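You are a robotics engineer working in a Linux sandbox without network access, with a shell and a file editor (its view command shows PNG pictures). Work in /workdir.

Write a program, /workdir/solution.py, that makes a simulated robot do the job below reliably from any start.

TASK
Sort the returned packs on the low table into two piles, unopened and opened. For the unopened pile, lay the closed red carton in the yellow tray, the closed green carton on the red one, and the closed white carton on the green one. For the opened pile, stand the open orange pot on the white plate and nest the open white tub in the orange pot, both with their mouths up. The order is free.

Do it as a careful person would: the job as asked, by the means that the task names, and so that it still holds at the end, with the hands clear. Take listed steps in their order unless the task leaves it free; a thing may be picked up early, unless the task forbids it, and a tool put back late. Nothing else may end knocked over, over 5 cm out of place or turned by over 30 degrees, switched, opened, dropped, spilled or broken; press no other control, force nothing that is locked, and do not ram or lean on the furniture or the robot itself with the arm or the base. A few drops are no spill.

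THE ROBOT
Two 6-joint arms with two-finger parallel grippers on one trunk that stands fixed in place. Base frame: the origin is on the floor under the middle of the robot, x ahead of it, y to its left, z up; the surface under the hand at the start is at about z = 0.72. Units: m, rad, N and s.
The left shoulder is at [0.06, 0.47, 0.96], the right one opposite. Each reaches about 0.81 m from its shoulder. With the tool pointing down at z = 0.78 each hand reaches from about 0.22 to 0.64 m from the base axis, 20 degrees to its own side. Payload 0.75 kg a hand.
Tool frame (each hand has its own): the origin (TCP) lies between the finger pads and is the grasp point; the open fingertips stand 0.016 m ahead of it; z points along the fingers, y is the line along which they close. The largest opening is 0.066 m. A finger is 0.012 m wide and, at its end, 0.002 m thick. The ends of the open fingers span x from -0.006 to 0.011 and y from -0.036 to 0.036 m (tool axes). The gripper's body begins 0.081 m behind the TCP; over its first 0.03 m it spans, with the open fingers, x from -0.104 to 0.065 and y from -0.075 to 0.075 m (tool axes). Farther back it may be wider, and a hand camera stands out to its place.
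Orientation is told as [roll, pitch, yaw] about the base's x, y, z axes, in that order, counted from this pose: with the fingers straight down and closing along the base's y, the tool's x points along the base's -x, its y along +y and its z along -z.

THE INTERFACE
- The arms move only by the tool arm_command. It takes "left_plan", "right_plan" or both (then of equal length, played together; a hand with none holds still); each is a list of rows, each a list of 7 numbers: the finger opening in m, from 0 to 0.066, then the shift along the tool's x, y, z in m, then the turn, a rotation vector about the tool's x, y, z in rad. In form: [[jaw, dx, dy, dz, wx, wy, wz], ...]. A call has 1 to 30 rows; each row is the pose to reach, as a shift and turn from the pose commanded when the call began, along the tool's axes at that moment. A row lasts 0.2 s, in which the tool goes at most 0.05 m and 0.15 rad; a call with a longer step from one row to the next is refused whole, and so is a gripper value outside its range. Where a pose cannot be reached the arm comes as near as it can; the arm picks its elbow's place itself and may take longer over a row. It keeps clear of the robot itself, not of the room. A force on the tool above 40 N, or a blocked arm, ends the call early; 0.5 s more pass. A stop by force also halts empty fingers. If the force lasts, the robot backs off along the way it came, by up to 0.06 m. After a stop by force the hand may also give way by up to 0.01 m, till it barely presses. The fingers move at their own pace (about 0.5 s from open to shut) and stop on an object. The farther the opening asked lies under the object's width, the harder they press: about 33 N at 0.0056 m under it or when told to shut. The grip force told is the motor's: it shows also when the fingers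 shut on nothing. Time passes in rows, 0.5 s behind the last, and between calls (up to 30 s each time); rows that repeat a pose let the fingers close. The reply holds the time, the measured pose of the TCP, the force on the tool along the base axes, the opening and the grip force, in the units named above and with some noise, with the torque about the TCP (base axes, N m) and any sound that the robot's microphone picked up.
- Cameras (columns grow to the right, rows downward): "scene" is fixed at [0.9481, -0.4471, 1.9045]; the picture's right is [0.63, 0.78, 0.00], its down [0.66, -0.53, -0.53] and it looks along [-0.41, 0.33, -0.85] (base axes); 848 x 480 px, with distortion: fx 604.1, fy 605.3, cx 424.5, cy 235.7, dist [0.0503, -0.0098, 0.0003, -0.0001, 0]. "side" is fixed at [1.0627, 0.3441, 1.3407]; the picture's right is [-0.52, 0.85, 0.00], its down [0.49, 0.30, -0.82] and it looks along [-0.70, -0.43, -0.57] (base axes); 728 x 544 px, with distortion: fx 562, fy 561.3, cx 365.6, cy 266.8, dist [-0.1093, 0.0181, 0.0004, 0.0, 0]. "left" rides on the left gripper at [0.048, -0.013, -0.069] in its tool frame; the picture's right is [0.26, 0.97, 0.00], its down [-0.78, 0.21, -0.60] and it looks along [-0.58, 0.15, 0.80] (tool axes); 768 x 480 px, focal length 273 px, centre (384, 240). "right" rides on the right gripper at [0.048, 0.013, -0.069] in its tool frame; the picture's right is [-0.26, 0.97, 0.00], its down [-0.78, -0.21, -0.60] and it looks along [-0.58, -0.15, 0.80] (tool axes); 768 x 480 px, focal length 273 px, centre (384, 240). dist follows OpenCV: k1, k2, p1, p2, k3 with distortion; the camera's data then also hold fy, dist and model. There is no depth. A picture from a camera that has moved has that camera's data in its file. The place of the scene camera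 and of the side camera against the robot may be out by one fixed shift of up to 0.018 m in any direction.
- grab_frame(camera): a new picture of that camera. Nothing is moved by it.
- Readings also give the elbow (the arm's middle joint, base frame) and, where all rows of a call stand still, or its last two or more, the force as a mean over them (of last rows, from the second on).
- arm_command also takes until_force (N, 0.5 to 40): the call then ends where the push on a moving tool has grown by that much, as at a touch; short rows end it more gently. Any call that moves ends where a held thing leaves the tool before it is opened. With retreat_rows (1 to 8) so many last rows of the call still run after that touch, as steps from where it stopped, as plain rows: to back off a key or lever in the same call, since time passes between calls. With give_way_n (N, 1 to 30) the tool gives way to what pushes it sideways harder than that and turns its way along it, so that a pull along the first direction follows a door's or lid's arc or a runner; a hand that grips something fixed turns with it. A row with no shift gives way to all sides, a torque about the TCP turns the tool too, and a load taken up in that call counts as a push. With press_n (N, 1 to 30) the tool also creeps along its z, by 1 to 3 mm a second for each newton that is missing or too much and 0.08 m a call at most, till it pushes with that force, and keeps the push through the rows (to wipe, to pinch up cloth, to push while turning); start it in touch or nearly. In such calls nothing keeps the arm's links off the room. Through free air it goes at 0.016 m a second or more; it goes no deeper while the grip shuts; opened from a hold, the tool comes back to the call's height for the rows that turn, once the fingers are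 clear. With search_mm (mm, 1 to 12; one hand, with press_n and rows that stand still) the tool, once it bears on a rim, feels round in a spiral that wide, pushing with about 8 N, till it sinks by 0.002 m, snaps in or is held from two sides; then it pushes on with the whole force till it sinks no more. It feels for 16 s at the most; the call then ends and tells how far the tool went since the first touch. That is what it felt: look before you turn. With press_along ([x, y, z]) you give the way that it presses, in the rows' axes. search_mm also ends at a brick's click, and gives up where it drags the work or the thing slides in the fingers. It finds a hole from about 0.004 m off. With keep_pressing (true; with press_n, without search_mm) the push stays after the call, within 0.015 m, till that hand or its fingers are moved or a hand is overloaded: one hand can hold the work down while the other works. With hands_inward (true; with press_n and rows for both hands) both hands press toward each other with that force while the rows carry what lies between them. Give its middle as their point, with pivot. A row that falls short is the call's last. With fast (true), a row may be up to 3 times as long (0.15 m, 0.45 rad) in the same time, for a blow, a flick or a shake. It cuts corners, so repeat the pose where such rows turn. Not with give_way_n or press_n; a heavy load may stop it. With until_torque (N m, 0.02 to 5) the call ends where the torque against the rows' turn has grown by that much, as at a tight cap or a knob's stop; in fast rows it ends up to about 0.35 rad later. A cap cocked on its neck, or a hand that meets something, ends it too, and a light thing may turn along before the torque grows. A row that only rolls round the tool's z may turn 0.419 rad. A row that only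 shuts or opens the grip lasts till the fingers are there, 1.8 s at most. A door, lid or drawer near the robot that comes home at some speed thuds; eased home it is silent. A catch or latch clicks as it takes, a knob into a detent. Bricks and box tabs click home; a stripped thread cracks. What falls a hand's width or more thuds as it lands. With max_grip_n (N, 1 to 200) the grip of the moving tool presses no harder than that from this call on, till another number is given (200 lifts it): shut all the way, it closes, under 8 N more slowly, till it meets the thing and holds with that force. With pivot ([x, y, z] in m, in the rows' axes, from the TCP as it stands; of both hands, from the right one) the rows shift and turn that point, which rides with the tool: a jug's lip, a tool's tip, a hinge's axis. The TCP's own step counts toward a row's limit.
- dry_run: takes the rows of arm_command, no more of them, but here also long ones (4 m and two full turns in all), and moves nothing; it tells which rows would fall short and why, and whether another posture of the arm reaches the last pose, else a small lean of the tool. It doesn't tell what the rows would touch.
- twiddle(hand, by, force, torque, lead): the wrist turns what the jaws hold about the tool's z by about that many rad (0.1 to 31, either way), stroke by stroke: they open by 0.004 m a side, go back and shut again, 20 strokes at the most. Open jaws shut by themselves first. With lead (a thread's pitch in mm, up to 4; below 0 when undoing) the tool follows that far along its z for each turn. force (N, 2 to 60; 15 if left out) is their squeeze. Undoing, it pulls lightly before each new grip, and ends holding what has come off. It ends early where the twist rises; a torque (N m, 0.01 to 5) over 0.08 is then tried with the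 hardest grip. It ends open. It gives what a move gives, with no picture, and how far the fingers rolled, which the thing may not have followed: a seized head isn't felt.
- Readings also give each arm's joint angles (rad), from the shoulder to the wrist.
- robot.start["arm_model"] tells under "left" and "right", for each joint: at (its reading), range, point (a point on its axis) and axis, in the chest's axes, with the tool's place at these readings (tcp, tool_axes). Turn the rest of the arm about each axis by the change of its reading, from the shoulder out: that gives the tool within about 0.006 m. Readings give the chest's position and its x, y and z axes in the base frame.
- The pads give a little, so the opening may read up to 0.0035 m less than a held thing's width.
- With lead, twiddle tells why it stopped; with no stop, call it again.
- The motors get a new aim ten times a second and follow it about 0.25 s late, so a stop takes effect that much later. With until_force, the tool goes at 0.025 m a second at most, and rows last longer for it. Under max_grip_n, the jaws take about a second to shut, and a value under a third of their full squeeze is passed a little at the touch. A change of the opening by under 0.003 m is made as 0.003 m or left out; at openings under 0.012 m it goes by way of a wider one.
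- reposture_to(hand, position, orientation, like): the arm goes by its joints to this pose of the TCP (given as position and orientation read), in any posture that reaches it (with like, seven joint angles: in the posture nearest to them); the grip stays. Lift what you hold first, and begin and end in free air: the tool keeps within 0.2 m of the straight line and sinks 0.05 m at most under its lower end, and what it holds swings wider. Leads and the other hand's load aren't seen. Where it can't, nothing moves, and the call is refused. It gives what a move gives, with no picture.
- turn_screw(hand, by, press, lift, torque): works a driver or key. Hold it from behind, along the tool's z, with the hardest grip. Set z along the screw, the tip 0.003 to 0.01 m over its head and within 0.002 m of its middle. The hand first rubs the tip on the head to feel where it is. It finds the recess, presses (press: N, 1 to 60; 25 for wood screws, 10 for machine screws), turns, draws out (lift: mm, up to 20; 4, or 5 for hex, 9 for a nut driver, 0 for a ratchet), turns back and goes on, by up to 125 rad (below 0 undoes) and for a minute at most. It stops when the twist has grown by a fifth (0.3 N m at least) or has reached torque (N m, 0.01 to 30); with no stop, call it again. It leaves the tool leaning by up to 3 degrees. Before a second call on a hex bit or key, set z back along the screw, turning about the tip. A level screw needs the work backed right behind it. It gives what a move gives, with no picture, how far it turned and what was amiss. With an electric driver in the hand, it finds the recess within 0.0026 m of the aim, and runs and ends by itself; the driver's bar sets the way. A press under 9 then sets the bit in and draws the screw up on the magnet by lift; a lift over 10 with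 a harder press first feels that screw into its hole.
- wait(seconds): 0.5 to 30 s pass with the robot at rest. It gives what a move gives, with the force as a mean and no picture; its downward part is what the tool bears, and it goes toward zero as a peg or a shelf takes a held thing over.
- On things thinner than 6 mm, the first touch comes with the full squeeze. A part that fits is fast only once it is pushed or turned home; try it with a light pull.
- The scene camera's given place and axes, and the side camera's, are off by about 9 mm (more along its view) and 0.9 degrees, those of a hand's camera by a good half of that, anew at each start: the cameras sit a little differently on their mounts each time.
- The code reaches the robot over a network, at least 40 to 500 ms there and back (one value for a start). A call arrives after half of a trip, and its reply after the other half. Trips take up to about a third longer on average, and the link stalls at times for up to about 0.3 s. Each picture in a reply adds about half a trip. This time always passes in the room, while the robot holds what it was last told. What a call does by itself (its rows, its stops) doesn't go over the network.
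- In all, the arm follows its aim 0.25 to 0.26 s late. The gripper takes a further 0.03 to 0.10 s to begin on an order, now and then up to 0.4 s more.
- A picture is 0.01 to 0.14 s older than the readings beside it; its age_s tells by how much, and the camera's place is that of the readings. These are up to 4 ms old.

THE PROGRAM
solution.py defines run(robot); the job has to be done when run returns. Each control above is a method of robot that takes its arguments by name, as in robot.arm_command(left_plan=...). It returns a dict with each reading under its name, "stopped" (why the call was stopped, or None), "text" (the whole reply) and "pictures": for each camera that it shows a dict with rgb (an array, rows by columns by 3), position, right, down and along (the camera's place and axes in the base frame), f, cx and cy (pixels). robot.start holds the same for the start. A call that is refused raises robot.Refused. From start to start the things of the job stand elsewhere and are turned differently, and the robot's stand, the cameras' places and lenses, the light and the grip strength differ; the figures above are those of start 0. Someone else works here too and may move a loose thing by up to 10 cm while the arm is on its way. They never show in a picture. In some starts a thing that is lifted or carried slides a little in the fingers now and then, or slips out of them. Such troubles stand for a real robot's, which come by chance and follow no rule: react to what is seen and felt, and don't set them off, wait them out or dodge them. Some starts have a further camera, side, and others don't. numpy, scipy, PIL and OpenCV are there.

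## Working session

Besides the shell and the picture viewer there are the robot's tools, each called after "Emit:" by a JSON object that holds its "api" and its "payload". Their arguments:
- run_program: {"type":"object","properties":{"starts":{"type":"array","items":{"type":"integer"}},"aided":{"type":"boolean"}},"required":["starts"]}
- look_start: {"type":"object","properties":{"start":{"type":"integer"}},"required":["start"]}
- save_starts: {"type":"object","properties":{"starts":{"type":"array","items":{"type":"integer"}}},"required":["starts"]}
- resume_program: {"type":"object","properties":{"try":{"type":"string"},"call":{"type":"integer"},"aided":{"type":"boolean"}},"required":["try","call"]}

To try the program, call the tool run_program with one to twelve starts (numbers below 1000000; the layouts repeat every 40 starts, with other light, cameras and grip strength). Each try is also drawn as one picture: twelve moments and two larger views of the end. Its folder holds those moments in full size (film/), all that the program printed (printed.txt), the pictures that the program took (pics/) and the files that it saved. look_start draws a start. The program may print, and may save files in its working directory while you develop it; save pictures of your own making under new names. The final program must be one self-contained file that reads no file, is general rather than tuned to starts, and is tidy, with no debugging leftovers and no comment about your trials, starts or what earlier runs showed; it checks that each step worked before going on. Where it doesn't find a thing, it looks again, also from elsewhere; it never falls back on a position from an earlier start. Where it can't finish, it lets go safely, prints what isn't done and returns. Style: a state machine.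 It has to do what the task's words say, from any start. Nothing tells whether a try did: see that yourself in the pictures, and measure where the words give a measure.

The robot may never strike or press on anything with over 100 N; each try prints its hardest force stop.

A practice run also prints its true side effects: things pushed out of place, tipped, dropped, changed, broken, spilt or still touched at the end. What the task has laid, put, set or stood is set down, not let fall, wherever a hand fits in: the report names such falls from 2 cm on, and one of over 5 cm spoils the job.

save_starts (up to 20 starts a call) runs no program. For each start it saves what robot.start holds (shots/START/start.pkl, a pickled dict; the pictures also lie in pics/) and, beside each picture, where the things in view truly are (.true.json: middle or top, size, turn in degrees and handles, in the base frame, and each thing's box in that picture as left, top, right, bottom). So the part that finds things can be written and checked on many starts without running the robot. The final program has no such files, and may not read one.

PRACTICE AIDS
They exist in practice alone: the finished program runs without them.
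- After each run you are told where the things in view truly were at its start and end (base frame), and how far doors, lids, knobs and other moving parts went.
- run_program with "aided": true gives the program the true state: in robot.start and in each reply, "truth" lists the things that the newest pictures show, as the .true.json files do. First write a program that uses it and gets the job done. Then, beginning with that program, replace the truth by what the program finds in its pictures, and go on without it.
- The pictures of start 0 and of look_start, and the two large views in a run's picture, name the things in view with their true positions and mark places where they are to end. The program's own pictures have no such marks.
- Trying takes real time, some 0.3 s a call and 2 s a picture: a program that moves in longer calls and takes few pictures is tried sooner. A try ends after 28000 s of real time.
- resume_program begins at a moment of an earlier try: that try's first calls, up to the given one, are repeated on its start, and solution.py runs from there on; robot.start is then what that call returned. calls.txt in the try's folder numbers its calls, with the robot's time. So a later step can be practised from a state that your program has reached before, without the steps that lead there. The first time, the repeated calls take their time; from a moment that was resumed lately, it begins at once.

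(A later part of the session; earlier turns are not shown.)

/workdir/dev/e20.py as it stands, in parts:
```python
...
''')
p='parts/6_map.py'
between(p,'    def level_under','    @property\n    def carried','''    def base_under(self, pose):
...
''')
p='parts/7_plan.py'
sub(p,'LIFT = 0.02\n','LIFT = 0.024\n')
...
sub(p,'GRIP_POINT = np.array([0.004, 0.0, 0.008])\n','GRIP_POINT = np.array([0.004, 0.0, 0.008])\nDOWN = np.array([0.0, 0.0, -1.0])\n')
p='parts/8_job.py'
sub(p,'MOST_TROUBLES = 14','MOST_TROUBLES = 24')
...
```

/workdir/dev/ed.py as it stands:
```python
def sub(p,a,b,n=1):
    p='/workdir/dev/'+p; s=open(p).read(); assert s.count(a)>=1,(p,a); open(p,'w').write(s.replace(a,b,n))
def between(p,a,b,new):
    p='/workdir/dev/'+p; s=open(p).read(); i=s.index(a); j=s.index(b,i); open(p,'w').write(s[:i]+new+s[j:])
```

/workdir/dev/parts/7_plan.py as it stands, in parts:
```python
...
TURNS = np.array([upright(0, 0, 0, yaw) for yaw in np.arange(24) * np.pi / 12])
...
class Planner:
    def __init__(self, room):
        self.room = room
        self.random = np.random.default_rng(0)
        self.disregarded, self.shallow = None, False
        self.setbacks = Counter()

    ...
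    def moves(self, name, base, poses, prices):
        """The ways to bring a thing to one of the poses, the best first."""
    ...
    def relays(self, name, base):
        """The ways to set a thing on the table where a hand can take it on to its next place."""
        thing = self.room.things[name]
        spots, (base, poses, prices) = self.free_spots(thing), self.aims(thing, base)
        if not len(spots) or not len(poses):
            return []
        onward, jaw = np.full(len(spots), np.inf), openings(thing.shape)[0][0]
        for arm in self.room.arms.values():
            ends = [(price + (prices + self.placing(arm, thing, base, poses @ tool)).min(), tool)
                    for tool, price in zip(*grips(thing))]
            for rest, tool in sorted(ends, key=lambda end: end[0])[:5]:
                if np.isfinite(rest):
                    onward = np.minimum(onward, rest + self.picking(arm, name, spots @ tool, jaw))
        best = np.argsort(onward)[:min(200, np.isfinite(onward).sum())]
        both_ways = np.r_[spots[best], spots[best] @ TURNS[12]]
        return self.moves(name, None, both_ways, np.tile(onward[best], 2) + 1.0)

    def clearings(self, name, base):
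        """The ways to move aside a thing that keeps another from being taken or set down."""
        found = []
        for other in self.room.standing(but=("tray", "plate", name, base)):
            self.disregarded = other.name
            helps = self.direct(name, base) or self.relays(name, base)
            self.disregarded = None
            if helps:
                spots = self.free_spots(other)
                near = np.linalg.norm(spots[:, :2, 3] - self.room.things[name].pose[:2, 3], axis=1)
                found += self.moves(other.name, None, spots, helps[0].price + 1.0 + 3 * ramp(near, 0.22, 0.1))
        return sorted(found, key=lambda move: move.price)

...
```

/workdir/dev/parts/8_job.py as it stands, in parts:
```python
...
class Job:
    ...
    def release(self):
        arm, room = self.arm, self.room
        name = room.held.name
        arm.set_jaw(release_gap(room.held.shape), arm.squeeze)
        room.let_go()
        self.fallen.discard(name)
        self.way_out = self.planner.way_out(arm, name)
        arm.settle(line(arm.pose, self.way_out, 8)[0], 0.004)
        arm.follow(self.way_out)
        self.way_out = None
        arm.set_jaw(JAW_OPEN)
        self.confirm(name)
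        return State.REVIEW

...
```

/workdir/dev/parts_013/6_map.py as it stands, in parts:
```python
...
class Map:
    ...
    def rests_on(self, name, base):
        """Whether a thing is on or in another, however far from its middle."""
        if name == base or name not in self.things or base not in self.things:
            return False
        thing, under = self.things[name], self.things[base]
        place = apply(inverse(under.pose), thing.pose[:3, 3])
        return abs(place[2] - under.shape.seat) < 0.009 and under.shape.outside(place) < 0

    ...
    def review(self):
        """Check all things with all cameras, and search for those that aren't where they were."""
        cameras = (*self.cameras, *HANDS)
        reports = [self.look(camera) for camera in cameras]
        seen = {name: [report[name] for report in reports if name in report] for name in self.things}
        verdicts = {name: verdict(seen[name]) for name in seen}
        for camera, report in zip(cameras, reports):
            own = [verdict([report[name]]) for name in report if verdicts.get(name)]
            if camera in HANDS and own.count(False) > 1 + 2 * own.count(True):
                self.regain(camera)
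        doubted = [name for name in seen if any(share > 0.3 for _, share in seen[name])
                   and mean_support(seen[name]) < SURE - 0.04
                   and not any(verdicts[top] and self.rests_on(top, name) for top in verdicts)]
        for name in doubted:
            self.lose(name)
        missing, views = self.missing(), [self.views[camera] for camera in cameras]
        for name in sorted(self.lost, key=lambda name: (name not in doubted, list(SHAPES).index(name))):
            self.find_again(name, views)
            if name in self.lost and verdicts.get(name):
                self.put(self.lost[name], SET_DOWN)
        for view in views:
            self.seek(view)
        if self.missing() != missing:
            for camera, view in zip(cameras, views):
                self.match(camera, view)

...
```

View /tmp/m.jpg

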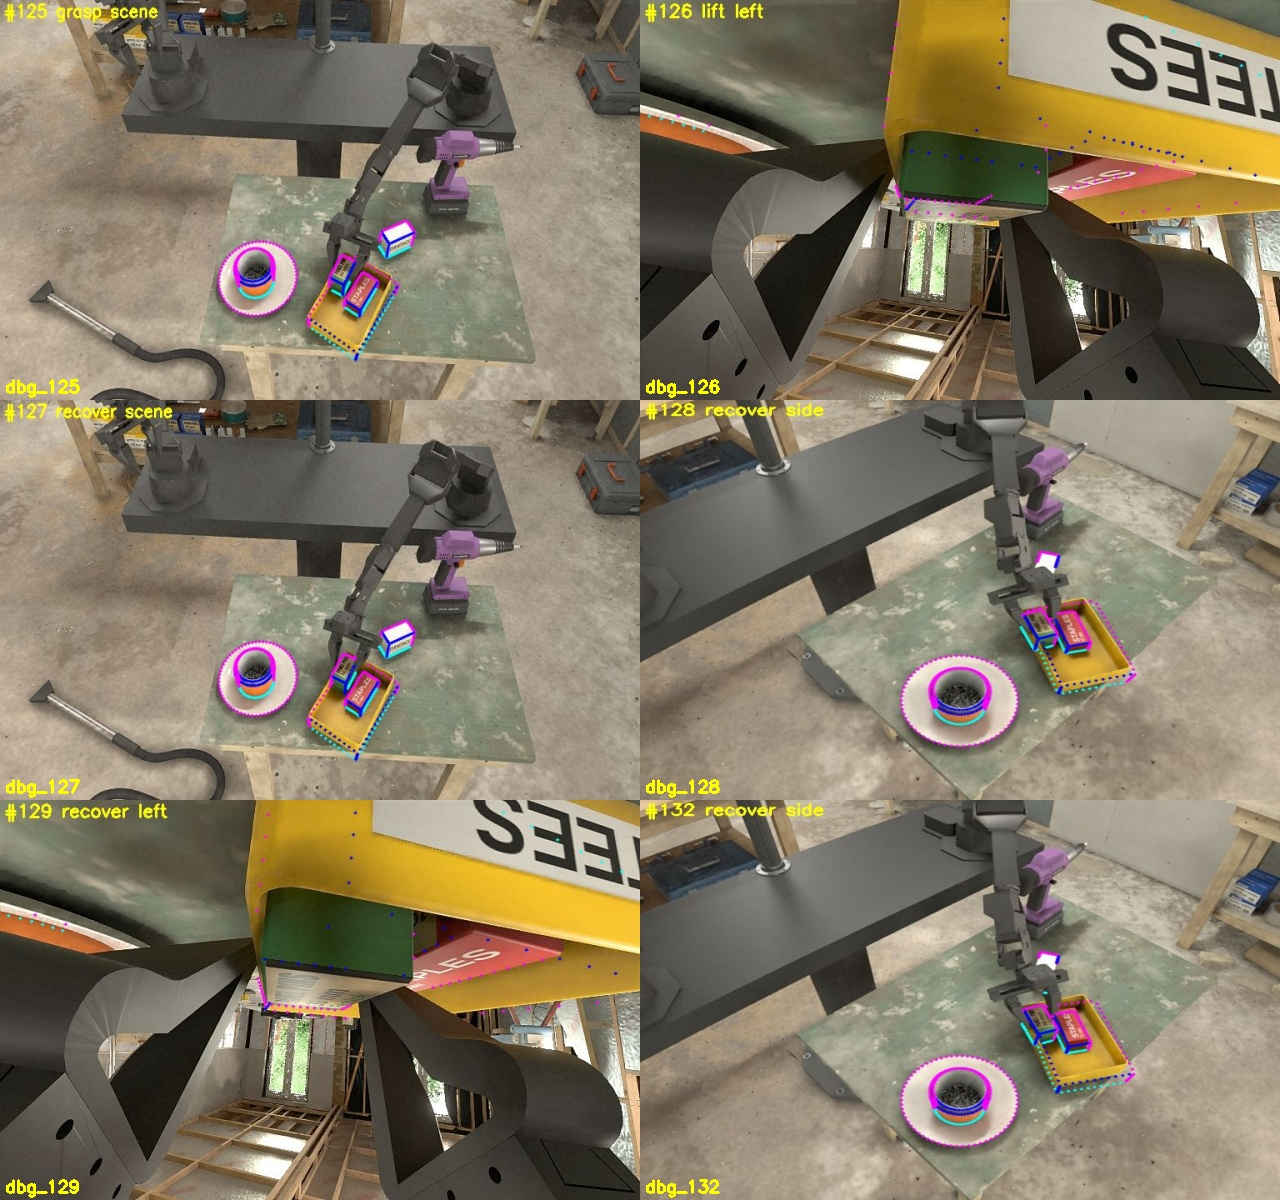

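```bash
cd /workdir/dev; export OMP_NUM_THREADS=1 OPENBLAS_NUM_THREADS=1; python - <<'E'
from ed import *
p='parts/7_plan.py'
between(p,'        best = np.argsort(onward)','    def clearings','''        best = np.argsort(onward)[:min(200, np.isfinite(onward).sum())]
        turns = TURNS[:1] if thing.turns_to_upright else TURNS[::12]
        return self.moves(name, None, np.concatenate([spots[best] @ spin for spin in turns]),
                          np.tile(onward[best], len(turns)) + 1.0 + self.relayed[name])

''')
sub(p,'        self.setbacks = Counter()','        self.setbacks, self.relayed = Counter(), Counter()')
p='parts/8_job.py'
sub(p,'''        self.fallen.discard(name)
''','''        self.fallen.discard(name)
        self.planner.relayed[name] += 0.6 * (self.move.base is None)
''')
p='parts/6_map.py'
sub(p,'''                   and not any(verdicts[top] and self.rests_on(top, name) for top in verdicts)]''','''                   and (name == "tray" or not any(verdicts[top] and self.rests_on(top, name) for top in verdicts))]''')
E
for s in 211 212 213 214 216 218 221; do echo == $s; grep -E "MOVE|FORCED|PUT|TROUBLE|REPLY" ../runs/014_start$s/log.txt | sed 's/  */ /g; s/jaw.*price/p/; s/stopped in row//; s/right_position.*//; s/ at \[[^]]*\]//; s/skew 0//; s/turns 0 votes 1.00//; s/ [0-9]*s\]/]/' | cut -c1-90 | tr '\n' ' '; echo; done;  awk -F'[][ ]+' '/left the tool/{print $2}' ../runs/014_start213/log.txt
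```

```text
== 211
[ 23] MOVE pot->plate right lean 25  turns 0 votes 0.00 p 0.3/0.6 [ 73] MOVE tub->pot right lean 30  turns 0 votes 0.00 p 0.6/0.7 [104] FORCED DROP [112] MOVE red->None left lean 20   p 0.3/5.3 [122] TROUBLE Trouble("the red carton isn't where it was") [129] MOVE red->tray left lean 37 skew 14 turns 0 votes -0.00 p 4.9/7.0 [188] MOVE green->red left lean 35   p 0.9/2.0 [247] MOVE white->None left lean 5   p 0.0/2.5 [292] MOVE white->green left lean 45   p 1.2/1.6 
== 212
[ 22] MOVE pot->plate right lean 16  turns 0 votes 0.00 p 0.1/0.2 [ 32] TROUBLE Trouble("the orange pot isn't where it was") [ 39] MOVE pot->plate right lean 20  turns 0 votes 0.00 p 0.2/0.2 [ 99] MOVE tub->pot right lean 20  turns 0 votes 0.00 p 0.2/0.4 [161] MOVE red->tray left lean 31 skew 7  p 1.9/3.0 [195] FORCED DROP [202] MOVE red->tray left lean 30  turns 0 votes 0.97 p 1.4/2.7 [260] MOVE green->red left lean 25   p 1.4/1.8 [314] MOVE white->green left lean 35   p 0.7/0.8 
== 213
[ 22] MOVE pot->plate right lean 7  turns 0 votes 0.00 p 0.0/0.1 [ 78] MOVE tub->pot right lean 6  turns 0 votes 0.00 p 0.0/0.1 [140] MOVE red->tray left lean 20   p 0.7/3.4 [166] REPLY ['left_position: [0.5673, 0.1924, 0.8213]', 'left_ft_force: [0.6, -1.4, 0.8]', [166] TROUBLE Trouble('the left arm stopped:  4 (left hand): the held thing left the tool; [173] MOVE red->tray left lean 25   p 0.7/2.7 [234] MOVE green->red left lean 30   p 0.6/0.9 [270] FORCED DROP [279] PUT green top [ 0. -0.2 1. ] turns 0 [279] MOVE green->red left lean 25  turns 0 votes 0.46 p 1.0/1.7 [335] MOVE white->green left lean 30   p 1.6/2.0 
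== 214
[ 22] MOVE pot->plate right lean 30  turns 0 votes 0.00 p 0.5/0.7 [ 80] MOVE tub->pot right lean 35  turns 0 votes 0.00 p 0.7/0.9 [143] MOVE red->tray left lean 20   p 0.9/1.8 [204] MOVE green->red left lean 20   p 0.3/0.5 [254] MOVE white->green left lean 20   p 0.2/0.7 [287] FORCED DROP [296] MOVE white->green left lean 30  turns 0 votes 0.10 p 0.7/0.7 
== 216
[ 22] MOVE pot->plate right lean 30  turns 0 votes 0.00 p 0.5/0.6 [ 53] FORCED DROP [ 61] MOVE pot->plate right lean 30  turns 0 votes 0.00 p 0.9/1.0 [111] MOVE tub->pot right lean 30  turns 0 votes 0.00 p 0.4/0.8 [182] MOVE red->tray left lean 30   p 0.6/4.3 [193] TROUBLE Trouble("the red carton isn't where it was") [201] MOVE red->None left lean 25  turns 0 votes 0.52 p 1.5/6.9 [245] MOVE red->tray left lean 25  turns 0 votes 0.75 p 0.8/4.3 [313] MOVE green->red left lean 30   p 1.0/1.4 [368] MOVE white->green left lean 35   p 1.1/1.3 
== 218
[ 22] MOVE pot->plate right lean 7  turns 0 votes 0.00 p 0.0/0.1 [ 78] MOVE tub->pot right lean 10  turns 0 votes 0.00 p 0.0/0.3 [143] MOVE red->tray left lean 25   p 0.9/1.0 [212] MOVE green->red left lean 30   p 2.6/2.9 [268] MOVE white->green left lean 20   p 1.0/1.2 [302] FORCED DROP [310] PUT white top [-1. 0.3 0. ] turns 1 [310] MOVE white->None left lean 0  turns 1 votes 0.17 p 0.0/2.4 [342] PUT white top [-0.9 -0.5 0. ] turns 1 [352] MOVE white->None left lean 45  turns 1 votes 0.37 p 1.2/1.4 [395] MOVE white->green left lean 25  turns 0 votes 0.44 p 0.5/0.6 
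== 221
[ 22] MOVE pot->plate right lean 11  turns 0 votes 0.00 p 0.1/0.1 [ 77] MOVE tub->pot right lean 15  turns 0 votes 0.00 p 0.1/0.3 [139] MOVE red->tray left lean 21 skew 7  p 2.9/4.2 [168] REPLY ['left_position: [0.6036, 0.1363, 0.812]', 'left_ft_force: [-31.0, 17.3, -0.6] [173] FORCED DROP [180] PUT red top [-0.7 0.2 0.7] turns 1 [180] MOVE red->None left lean 55  turns 1 votes 1.00 p 2.8/4.4 [227] MOVE red->tray left lean 30   p 0.9/1.6 [288] MOVE green->red left lean 20   p 3.1/3.5 [343] MOVE white->green left lean 31 skew 7  p 1.4/1.6 
166
```

```bash
cd /workdir/dev && ls && cat build.sh && wc -l parts/*
```

```text
al.py
build.sh
col.py
common.py
dbg.py
e20.py
e21.py
e22.py
e23.py
e24.py
e25.py
ed.py
fing0.py
fing1.py
fing2.py
held.pkl
lg.py
mont.py
mounts.pkl
mounts2.pkl
mp.py
mv.py
parts
parts_011
parts_013
sol.py
sol_009.py
summ.py
t1.py
t10.py
t11.py
t12.py
t13.py
t14.py
t15.py
t16.pkl
t16.py
t17.py
t18.py
t19.py
t2.py
t20.py
t21.py
t22.py
t23.py
t24.py
t3.py
t4.py
t5.py
t6.py
t7.py
t8.py
t9.py
tr.py
views.pkl
#!/bin/sh
# build.sh [debug]
cd /workdir/dev; cat parts/[0-8]*.py > sol.py; cp sol.py ../solution.py
[ "$1" = debug ] && cat parts/9*.py >> ../solution.py; true
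   109 parts/0_head.py
   229 parts/1_shapes.py
   373 parts/2_view.py
   170 parts/3_search.py
    79 parts/4_kin.py
   199 parts/5_arm.py
   345 parts/6_map.py
   430 parts/7_plan.py
   370 parts/8_job.py
   100 parts/9_debug.py
  2404 total
```

```bash
cd /workdir/dev && cat parts/0_head.py parts/1_shapes.py
```

```text
"""Sort the returned packs into an unopened pile and an opened pile.

The program is a state machine (class Job).  It finds the things by fitting their outlines to
the pictures, plans a grasp that suits both the pick and the place, steers the last centimetres
with the hand's camera, and checks every step before it takes the next one.
"""
import itertools
from collections import Counter
from dataclasses import dataclass, field
from enum import Enum, auto

import cv2
import numpy as np
from scipy.linalg import block_diag
from scipy.optimize import minimize
from scipy.sparse.csgraph import dijkstra
from scipy.spatial.transform import Rotation
from scipy.stats import qmc

PILES = (("plate", "pot", "tub"), ("tray", "red", "green", "white"))
LABELS = {"plate": "white plate", "pot": "orange pot", "tub": "white tub", "tray": "yellow tray",
          "red": "red carton", "green": "green carton", "white": "white carton"}
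TABLE_Z = 0.72
HANDS = ("left", "right")
SIDE = {"left": 1.0, "right": -1.0}
JAW_OPEN = 0.066
GRIP_POINT = np.array([0.004, 0.0, 0.008])
DOWN = np.array([0.0, 0.0, -1.0])


# ---------------------------------------------------------------------------------------------
# Poses (4 x 4 matrices)
# ---------------------------------------------------------------------------------------------

def make_pose(position=(0.0, 0.0, 0.0), rotation=None):
    pose = np.eye(4)
    pose[:3, 3] = position
    if rotation is not None:
        pose[:3, :3] = rotation
    return pose


def turn(vector):
    return Rotation.from_rotvec(vector).as_matrix()


def turn_vector(rotation):
    return Rotation.from_matrix(rotation).as_rotvec()


def upright(x, y, z, yaw=0.0):
    c, s = np.cos(yaw), np.sin(yaw)
    return np.array([[c, -s, 0, x], [s, c, 0, y], [0, 0, 1, z], [0, 0, 0, 1.0]])


def inverse(pose):
    return make_pose(-pose[:3, :3].T @ pose[:3, 3], pose[:3, :3].T)


def apply(pose, points):
    """The points as one pose carries them, or as each of an array of poses does."""
    if pose.ndim == 3:
        return points @ pose[:, :3, :3].transpose(0, 2, 1) + pose[:, None, :3, 3]
    return np.asarray(points) @ pose[:3, :3].T + pose[:3, 3]


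def nudged(pose, twist):
    """The pose shifted by twist[:3] and turned about its own origin by twist[3:]."""
    return make_pose(pose[:3, 3] + twist[:3], turn(twist[3:]) @ pose[:3, :3])


def difference(pose, other):
    """The twist that nudges other onto pose."""
    return np.r_[pose[:3, 3] - other[:3, 3], turn_vector(pose[:3, :3] @ other[:3, :3].T)]


def shifted(pose, shift):
    return make_pose(pose[:3, 3] + shift, pose[:3, :3])


def lifted(poses, height):
    return make_pose((0.0, 0.0, height)) @ poses


def yaw_of(pose):
    return np.arctan2(pose[1, 0] - pose[0, 1], pose[0, 0] + pose[1, 1])


def tilt_of(pose):
    return np.arccos(np.clip(pose[2, 2], -1.0, 1.0))


def levelled(pose):
    return upright(*pose[:3, 3], yaw_of(pose))


def apart(pose, other):
    """The level distance between two poses."""
    return np.linalg.norm(pose[:2, 3] - other[:2, 3])


def unit(vectors):
    return vectors / np.maximum(np.linalg.norm(vectors, axis=-1, keepdims=True), 1e-12)


def ramp(value, zero, one):
    return np.clip((value - zero) / (one - zero), 0.0, 1.0)


# ---------------------------------------------------------------------------------------------
# The things.  Each has its origin in the middle of its foot, x along its length and z up.
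# edges(eye) gives the points of the edges that face a camera, their directions, and their kinds.
# ---------------------------------------------------------------------------------------------

OUTLINE, FOOT, CREASE = range(3)
WALL = 0.002


def segment(start, end, kind, count):
    start, end = np.asarray(start, float), np.asarray(end, float)
    steps = (np.arange(count) + 0.75) / (count + 0.5)
    return (start + steps[:, None] * (end - start), np.tile(unit(end - start), (count, 1)),
            np.full(count, kind))


def joined(parts):
    return tuple(np.concatenate(column) for column in zip(*parts))


def circle(count):
    angles = np.arange(count) * 2 * np.pi / count
    return np.c_[np.cos(angles), np.sin(angles), np.zeros(count)]


class Box:
    """A carton or, with a floor, an open tray."""
    is_round = False

    def __init__(self, length, width, height, floor=None, taper=0.0):
        self.length, self.width, self.height = length, width, height
        self.is_open = floor is not None
        self.seat = floor if self.is_open else height
        self.half = np.array([length, width]) / 2
        self.radius = np.linalg.norm(self.half)
        signs = np.array([[1, -1], [1, 1], [-1, 1], [-1, -1]])
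        self.top = np.c_[signs * self.half, np.full(4, height)]
        self.foot = np.c_[signs * (self.half - taper), np.zeros(4)]
        self.hull = np.r_[self.top, self.foot]
        self.normals = np.cross(np.roll(self.top, -1, 0) - self.top, self.top - self.foot)

    def edges(self, eye):
        facing = ((eye - self.top) * self.normals).sum(1) > 0
        from_above, from_below = eye[2] > self.height, eye[2] < 0
        parts = []
        for i in range(4):
            j = (i + 1) % 4
            if facing[i] or from_above:
                kind = CREASE if facing[i] and from_above else OUTLINE
                parts.append(segment(self.top[i], self.top[j], kind, 10 + 4 * (i % 2)))
            if facing[i] or from_below:
                kind = CREASE if facing[i] and from_below else FOOT
                parts.append(segment(self.foot[i], self.foot[j], kind, 10 + 4 * (i % 2)))
            if facing[i] or facing[i - 1]:
                kind = CREASE if facing[i] and facing[i - 1] else OUTLINE
                parts.append(segment(self.foot[i], self.top[i], kind, 7))
        return joined(parts)

    def crossing(self, origins, rays):
        """Where rays enter and leave the footprint, as fractions of their length."""
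        safe = np.where(np.abs(rays[:, :2]) < 1e-9, 1e-9, rays[:, :2])
        first, second = (-self.half - origins[:, :2]) / safe, (self.half - origins[:, :2]) / safe
        return np.minimum(first, second).max(1), np.maximum(first, second).min(1)

    def outside(self, points):
        """The signed level distance of points from the footprint."""
        over = np.abs(points[..., :2]) - self.half
        return np.linalg.norm(np.maximum(over, 0), axis=-1) + np.minimum(over.max(-1), 0)


class Cup:
    """A round, open thing: pot, tub or plate."""
    is_round = True
    is_open = True

    def __init__(self, radius, foot_radius, height, floor):
        self.radius, self.foot_radius, self.height, self.seat = radius, foot_radius, height, floor
        self.top = circle(16) * radius + [0, 0, height]
        self.foot = circle(16) * foot_radius
        self.hull = np.r_[self.top, self.foot]

    def edges(self, eye):
        ring = circle(64)
        along = np.cross([0, 0, 1], ring)
        flare = (self.radius - self.foot_radius) / self.height
        rim = ring * self.radius + [0, 0, self.height]
        if flare > 1:
            return rim, along, np.full(len(rim), OUTLINE)
        reach = self.foot_radius + flare * eye[2]
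        facing = ring @ eye > reach
        parts = [(rim, along, np.where(facing, CREASE, OUTLINE)),
                 (ring[facing] * self.foot_radius, along[facing], np.full(facing.sum(), FOOT))]
        if 0 < facing.sum() < len(ring):
            bearing, spread = np.arctan2(eye[1], eye[0]), np.arccos(reach / np.hypot(*eye[:2]))
            for angle in (bearing - spread, bearing + spread):
                out = np.array([np.cos(angle), np.sin(angle), 0.0])
                parts.append(segment(out * self.foot_radius,
                                     out * self.radius + [0, 0, self.height], OUTLINE, 12))
        if self.seat < 0.01 and self.height < eye[2] < 0.25:
            floor = ring * (self.foot_radius - WALL) + [0, 0, self.seat]
            mouth = floor + (eye - floor) * (self.height - self.seat) / (eye[2] - self.seat)
            seen = self.outside(mouth) < -2 * WALL
            parts.append((floor[seen], along[seen], np.full(seen.sum(), CREASE)))
        return joined(parts)

    def crossing(self, origins, rays):
        a = np.maximum((rays[:, :2] ** 2).sum(1), 1e-12)
        b = (rays[:, :2] * origins[:, :2]).sum(1)
        square = b * b - a * ((origins[:, :2] ** 2).sum(1) - self.radius ** 2)
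        root = np.sign(square) * np.sqrt(np.abs(square))
        return (-b - root) / a, (-b + root) / a

    def outside(self, points):
        return np.linalg.norm(points[..., :2], axis=-1) - self.radius


SHAPES = {
    "tray": Box(0.199, 0.139, 0.045, floor=0.003, taper=0.003),
    "pot": Cup(0.0495, 0.0450, 0.060, floor=0.004),
    "red": Box(0.090, 0.045, 0.030),
    "green": Box(0.070, 0.050, 0.040),
    "plate": Cup(0.0996, 0.060, 0.020, floor=0.006),
    "tub": Cup(0.0436, 0.0403, 0.070, floor=0.030),
    "white": Box(0.080, 0.040, 0.060),
}

CARTONS = ("red", "green", "white")

# A carton's own axes as it lies upright or upside down, on either side, and on either end.
LYING_WAYS = [turn(np.pi / 2 * np.array(quarters)).round()
              for quarters in ((0, 0, 0), (0, 2, 0), (1, 0, 0), (-1, 0, 0), (0, 1, 0), (0, -1, 0))]
FLIPPED = np.array([-1, 1, -1])
LEANING = 0.12

# The cordless drill that stands on the table, as boxes (x from, x to, half width, z from, z to):
# its bulk, and its purple parts, and the dark ones that may hide them.
DRILL_BULK = [(-0.070, 0.050, 0.039, 0.0, 0.080), (-0.065, 0.012, 0.022, 0.080, 0.180),
              (-0.126, -0.088, 0.027, 0.178, 0.238), (-0.088, 0.070, 0.033, 0.173, 0.245),
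              (-0.075, 0.015, 0.025, 0.245, 0.258), (0.070, 0.155, 0.020, 0.190, 0.230)]
DRILL_PURPLE = [(-0.059, 0.040, 0.032, 0.060, 0.072), (-0.036, -0.014, 0.011, 0.080, 0.183),
                (-0.086, 0.028, 0.023, 0.197, 0.230), (-0.061, 0.008, 0.012, 0.238, 0.255)]
DRILL_BLACK = [(-0.123, -0.086, 0.022, 0.183, 0.233), (-0.055, -0.036, 0.013, 0.097, 0.161),
               (0.030, 0.085, 0.020, 0.190, 0.230)]


def spread(level, height, tilt, yaw):
    """A covariance of the six twist components."""
    return np.diag(np.array([level, level, height, tilt, tilt, yaw]) ** 2)


@dataclass
class Thing:
    """A thing with the shape that it has as it lies; axes are its own axes in that shape's."""
    name: str
    shape: object
    pose: np.ndarray
    axes: np.ndarray = field(default_factory=lambda: np.eye(3))

    def at(self, pose):
        return Thing(self.name, self.shape, pose, self.axes)

    @property
    def middle(self):
        """The pose of the thing's middle, with its own axes."""
        return self.pose @ make_pose((0.0, 0.0, self.shape.height / 2), self.axes)

    @property
    def leans(self):
        return tilt_of(self.pose) > LEANING

    @property
    def stand(self):
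        """The pose, made level unless the thing leans."""
        return self.pose if self.leans else levelled(self.pose)

    @property
    def turns_to_upright(self):
        """How many quarter turns in the fingers it takes to bring the top up."""
        return 0 if self.axes[2, 2] > 0.5 else 1 if abs(self.axes[2, 0]) > 0.5 else 2

    @property
    def bottom(self):
        return apply(self.pose, self.shape.hull)[:, 2].min()

    def distance(self, points):
        """How far points are from the thing; the tray counts by its walls alone."""
        local = apply(inverse(self.pose), points)
        level = self.shape.outside(local)
        above = np.maximum(local[..., 2] - self.shape.height, -local[..., 2])
        if self.name == "tray":
            level = np.maximum(level, -0.004 - level)
        return np.hypot(np.maximum(level, 0), np.maximum(above, 0)) + np.minimum(np.maximum(level, above), 0)

    @property
    def seat(self):
        """The height at which another thing rests in or on this one."""
        return self.pose[2, 3] + self.shape.seat

    def hides(self, points, eye):
        """Which of the points the thing hides from the eye."""
        shape, local = self.shape, inverse(self.pose)
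        origins = apply(local, points)
        rays = apply(local, eye) - origins
        enter, leave = shape.crossing(origins, rays)
        z_enter = origins[:, 2] + np.maximum(enter, 0) * rays[:, 2]
        z_leave = origins[:, 2] + np.minimum(leave, 1) * rays[:, 2]
        hidden = ((leave > np.maximum(enter, 0)) & (enter < 1) & (np.maximum(z_enter, z_leave) > 0)
                  & (np.minimum(z_enter, z_leave) < shape.height - 0.001))
        if shape.is_open:
            within = (enter < 0) & (origins[:, 2] > shape.seat / 2)
            hidden &= ~within | (z_leave < shape.height)
        return hidden


def lying(name, middle):
    """The thing with its middle at a pose; a carton is taken to lie on its lowest face."""
    shape, axes = SHAPES[name], np.eye(3)
    if name in CARTONS:
        axes = max(LYING_WAYS, key=lambda way: middle[2, :3] @ way[2])
        shape = Box(*np.abs(axes @ [shape.length, shape.width, shape.height]))
    return Thing(name, shape, middle @ inverse(make_pose((0.0, 0.0, shape.height / 2), axes)), axes)


def drill_parts(pose):
    return [Thing("drill", Box(x_to - x_from, 2 * half, z_to - z_from),
                  pose @ upright((x_from + x_to) / 2, 0.0, z_from))
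            for x_from, x_to, half, z_from, z_to in DRILL_BULK]
```

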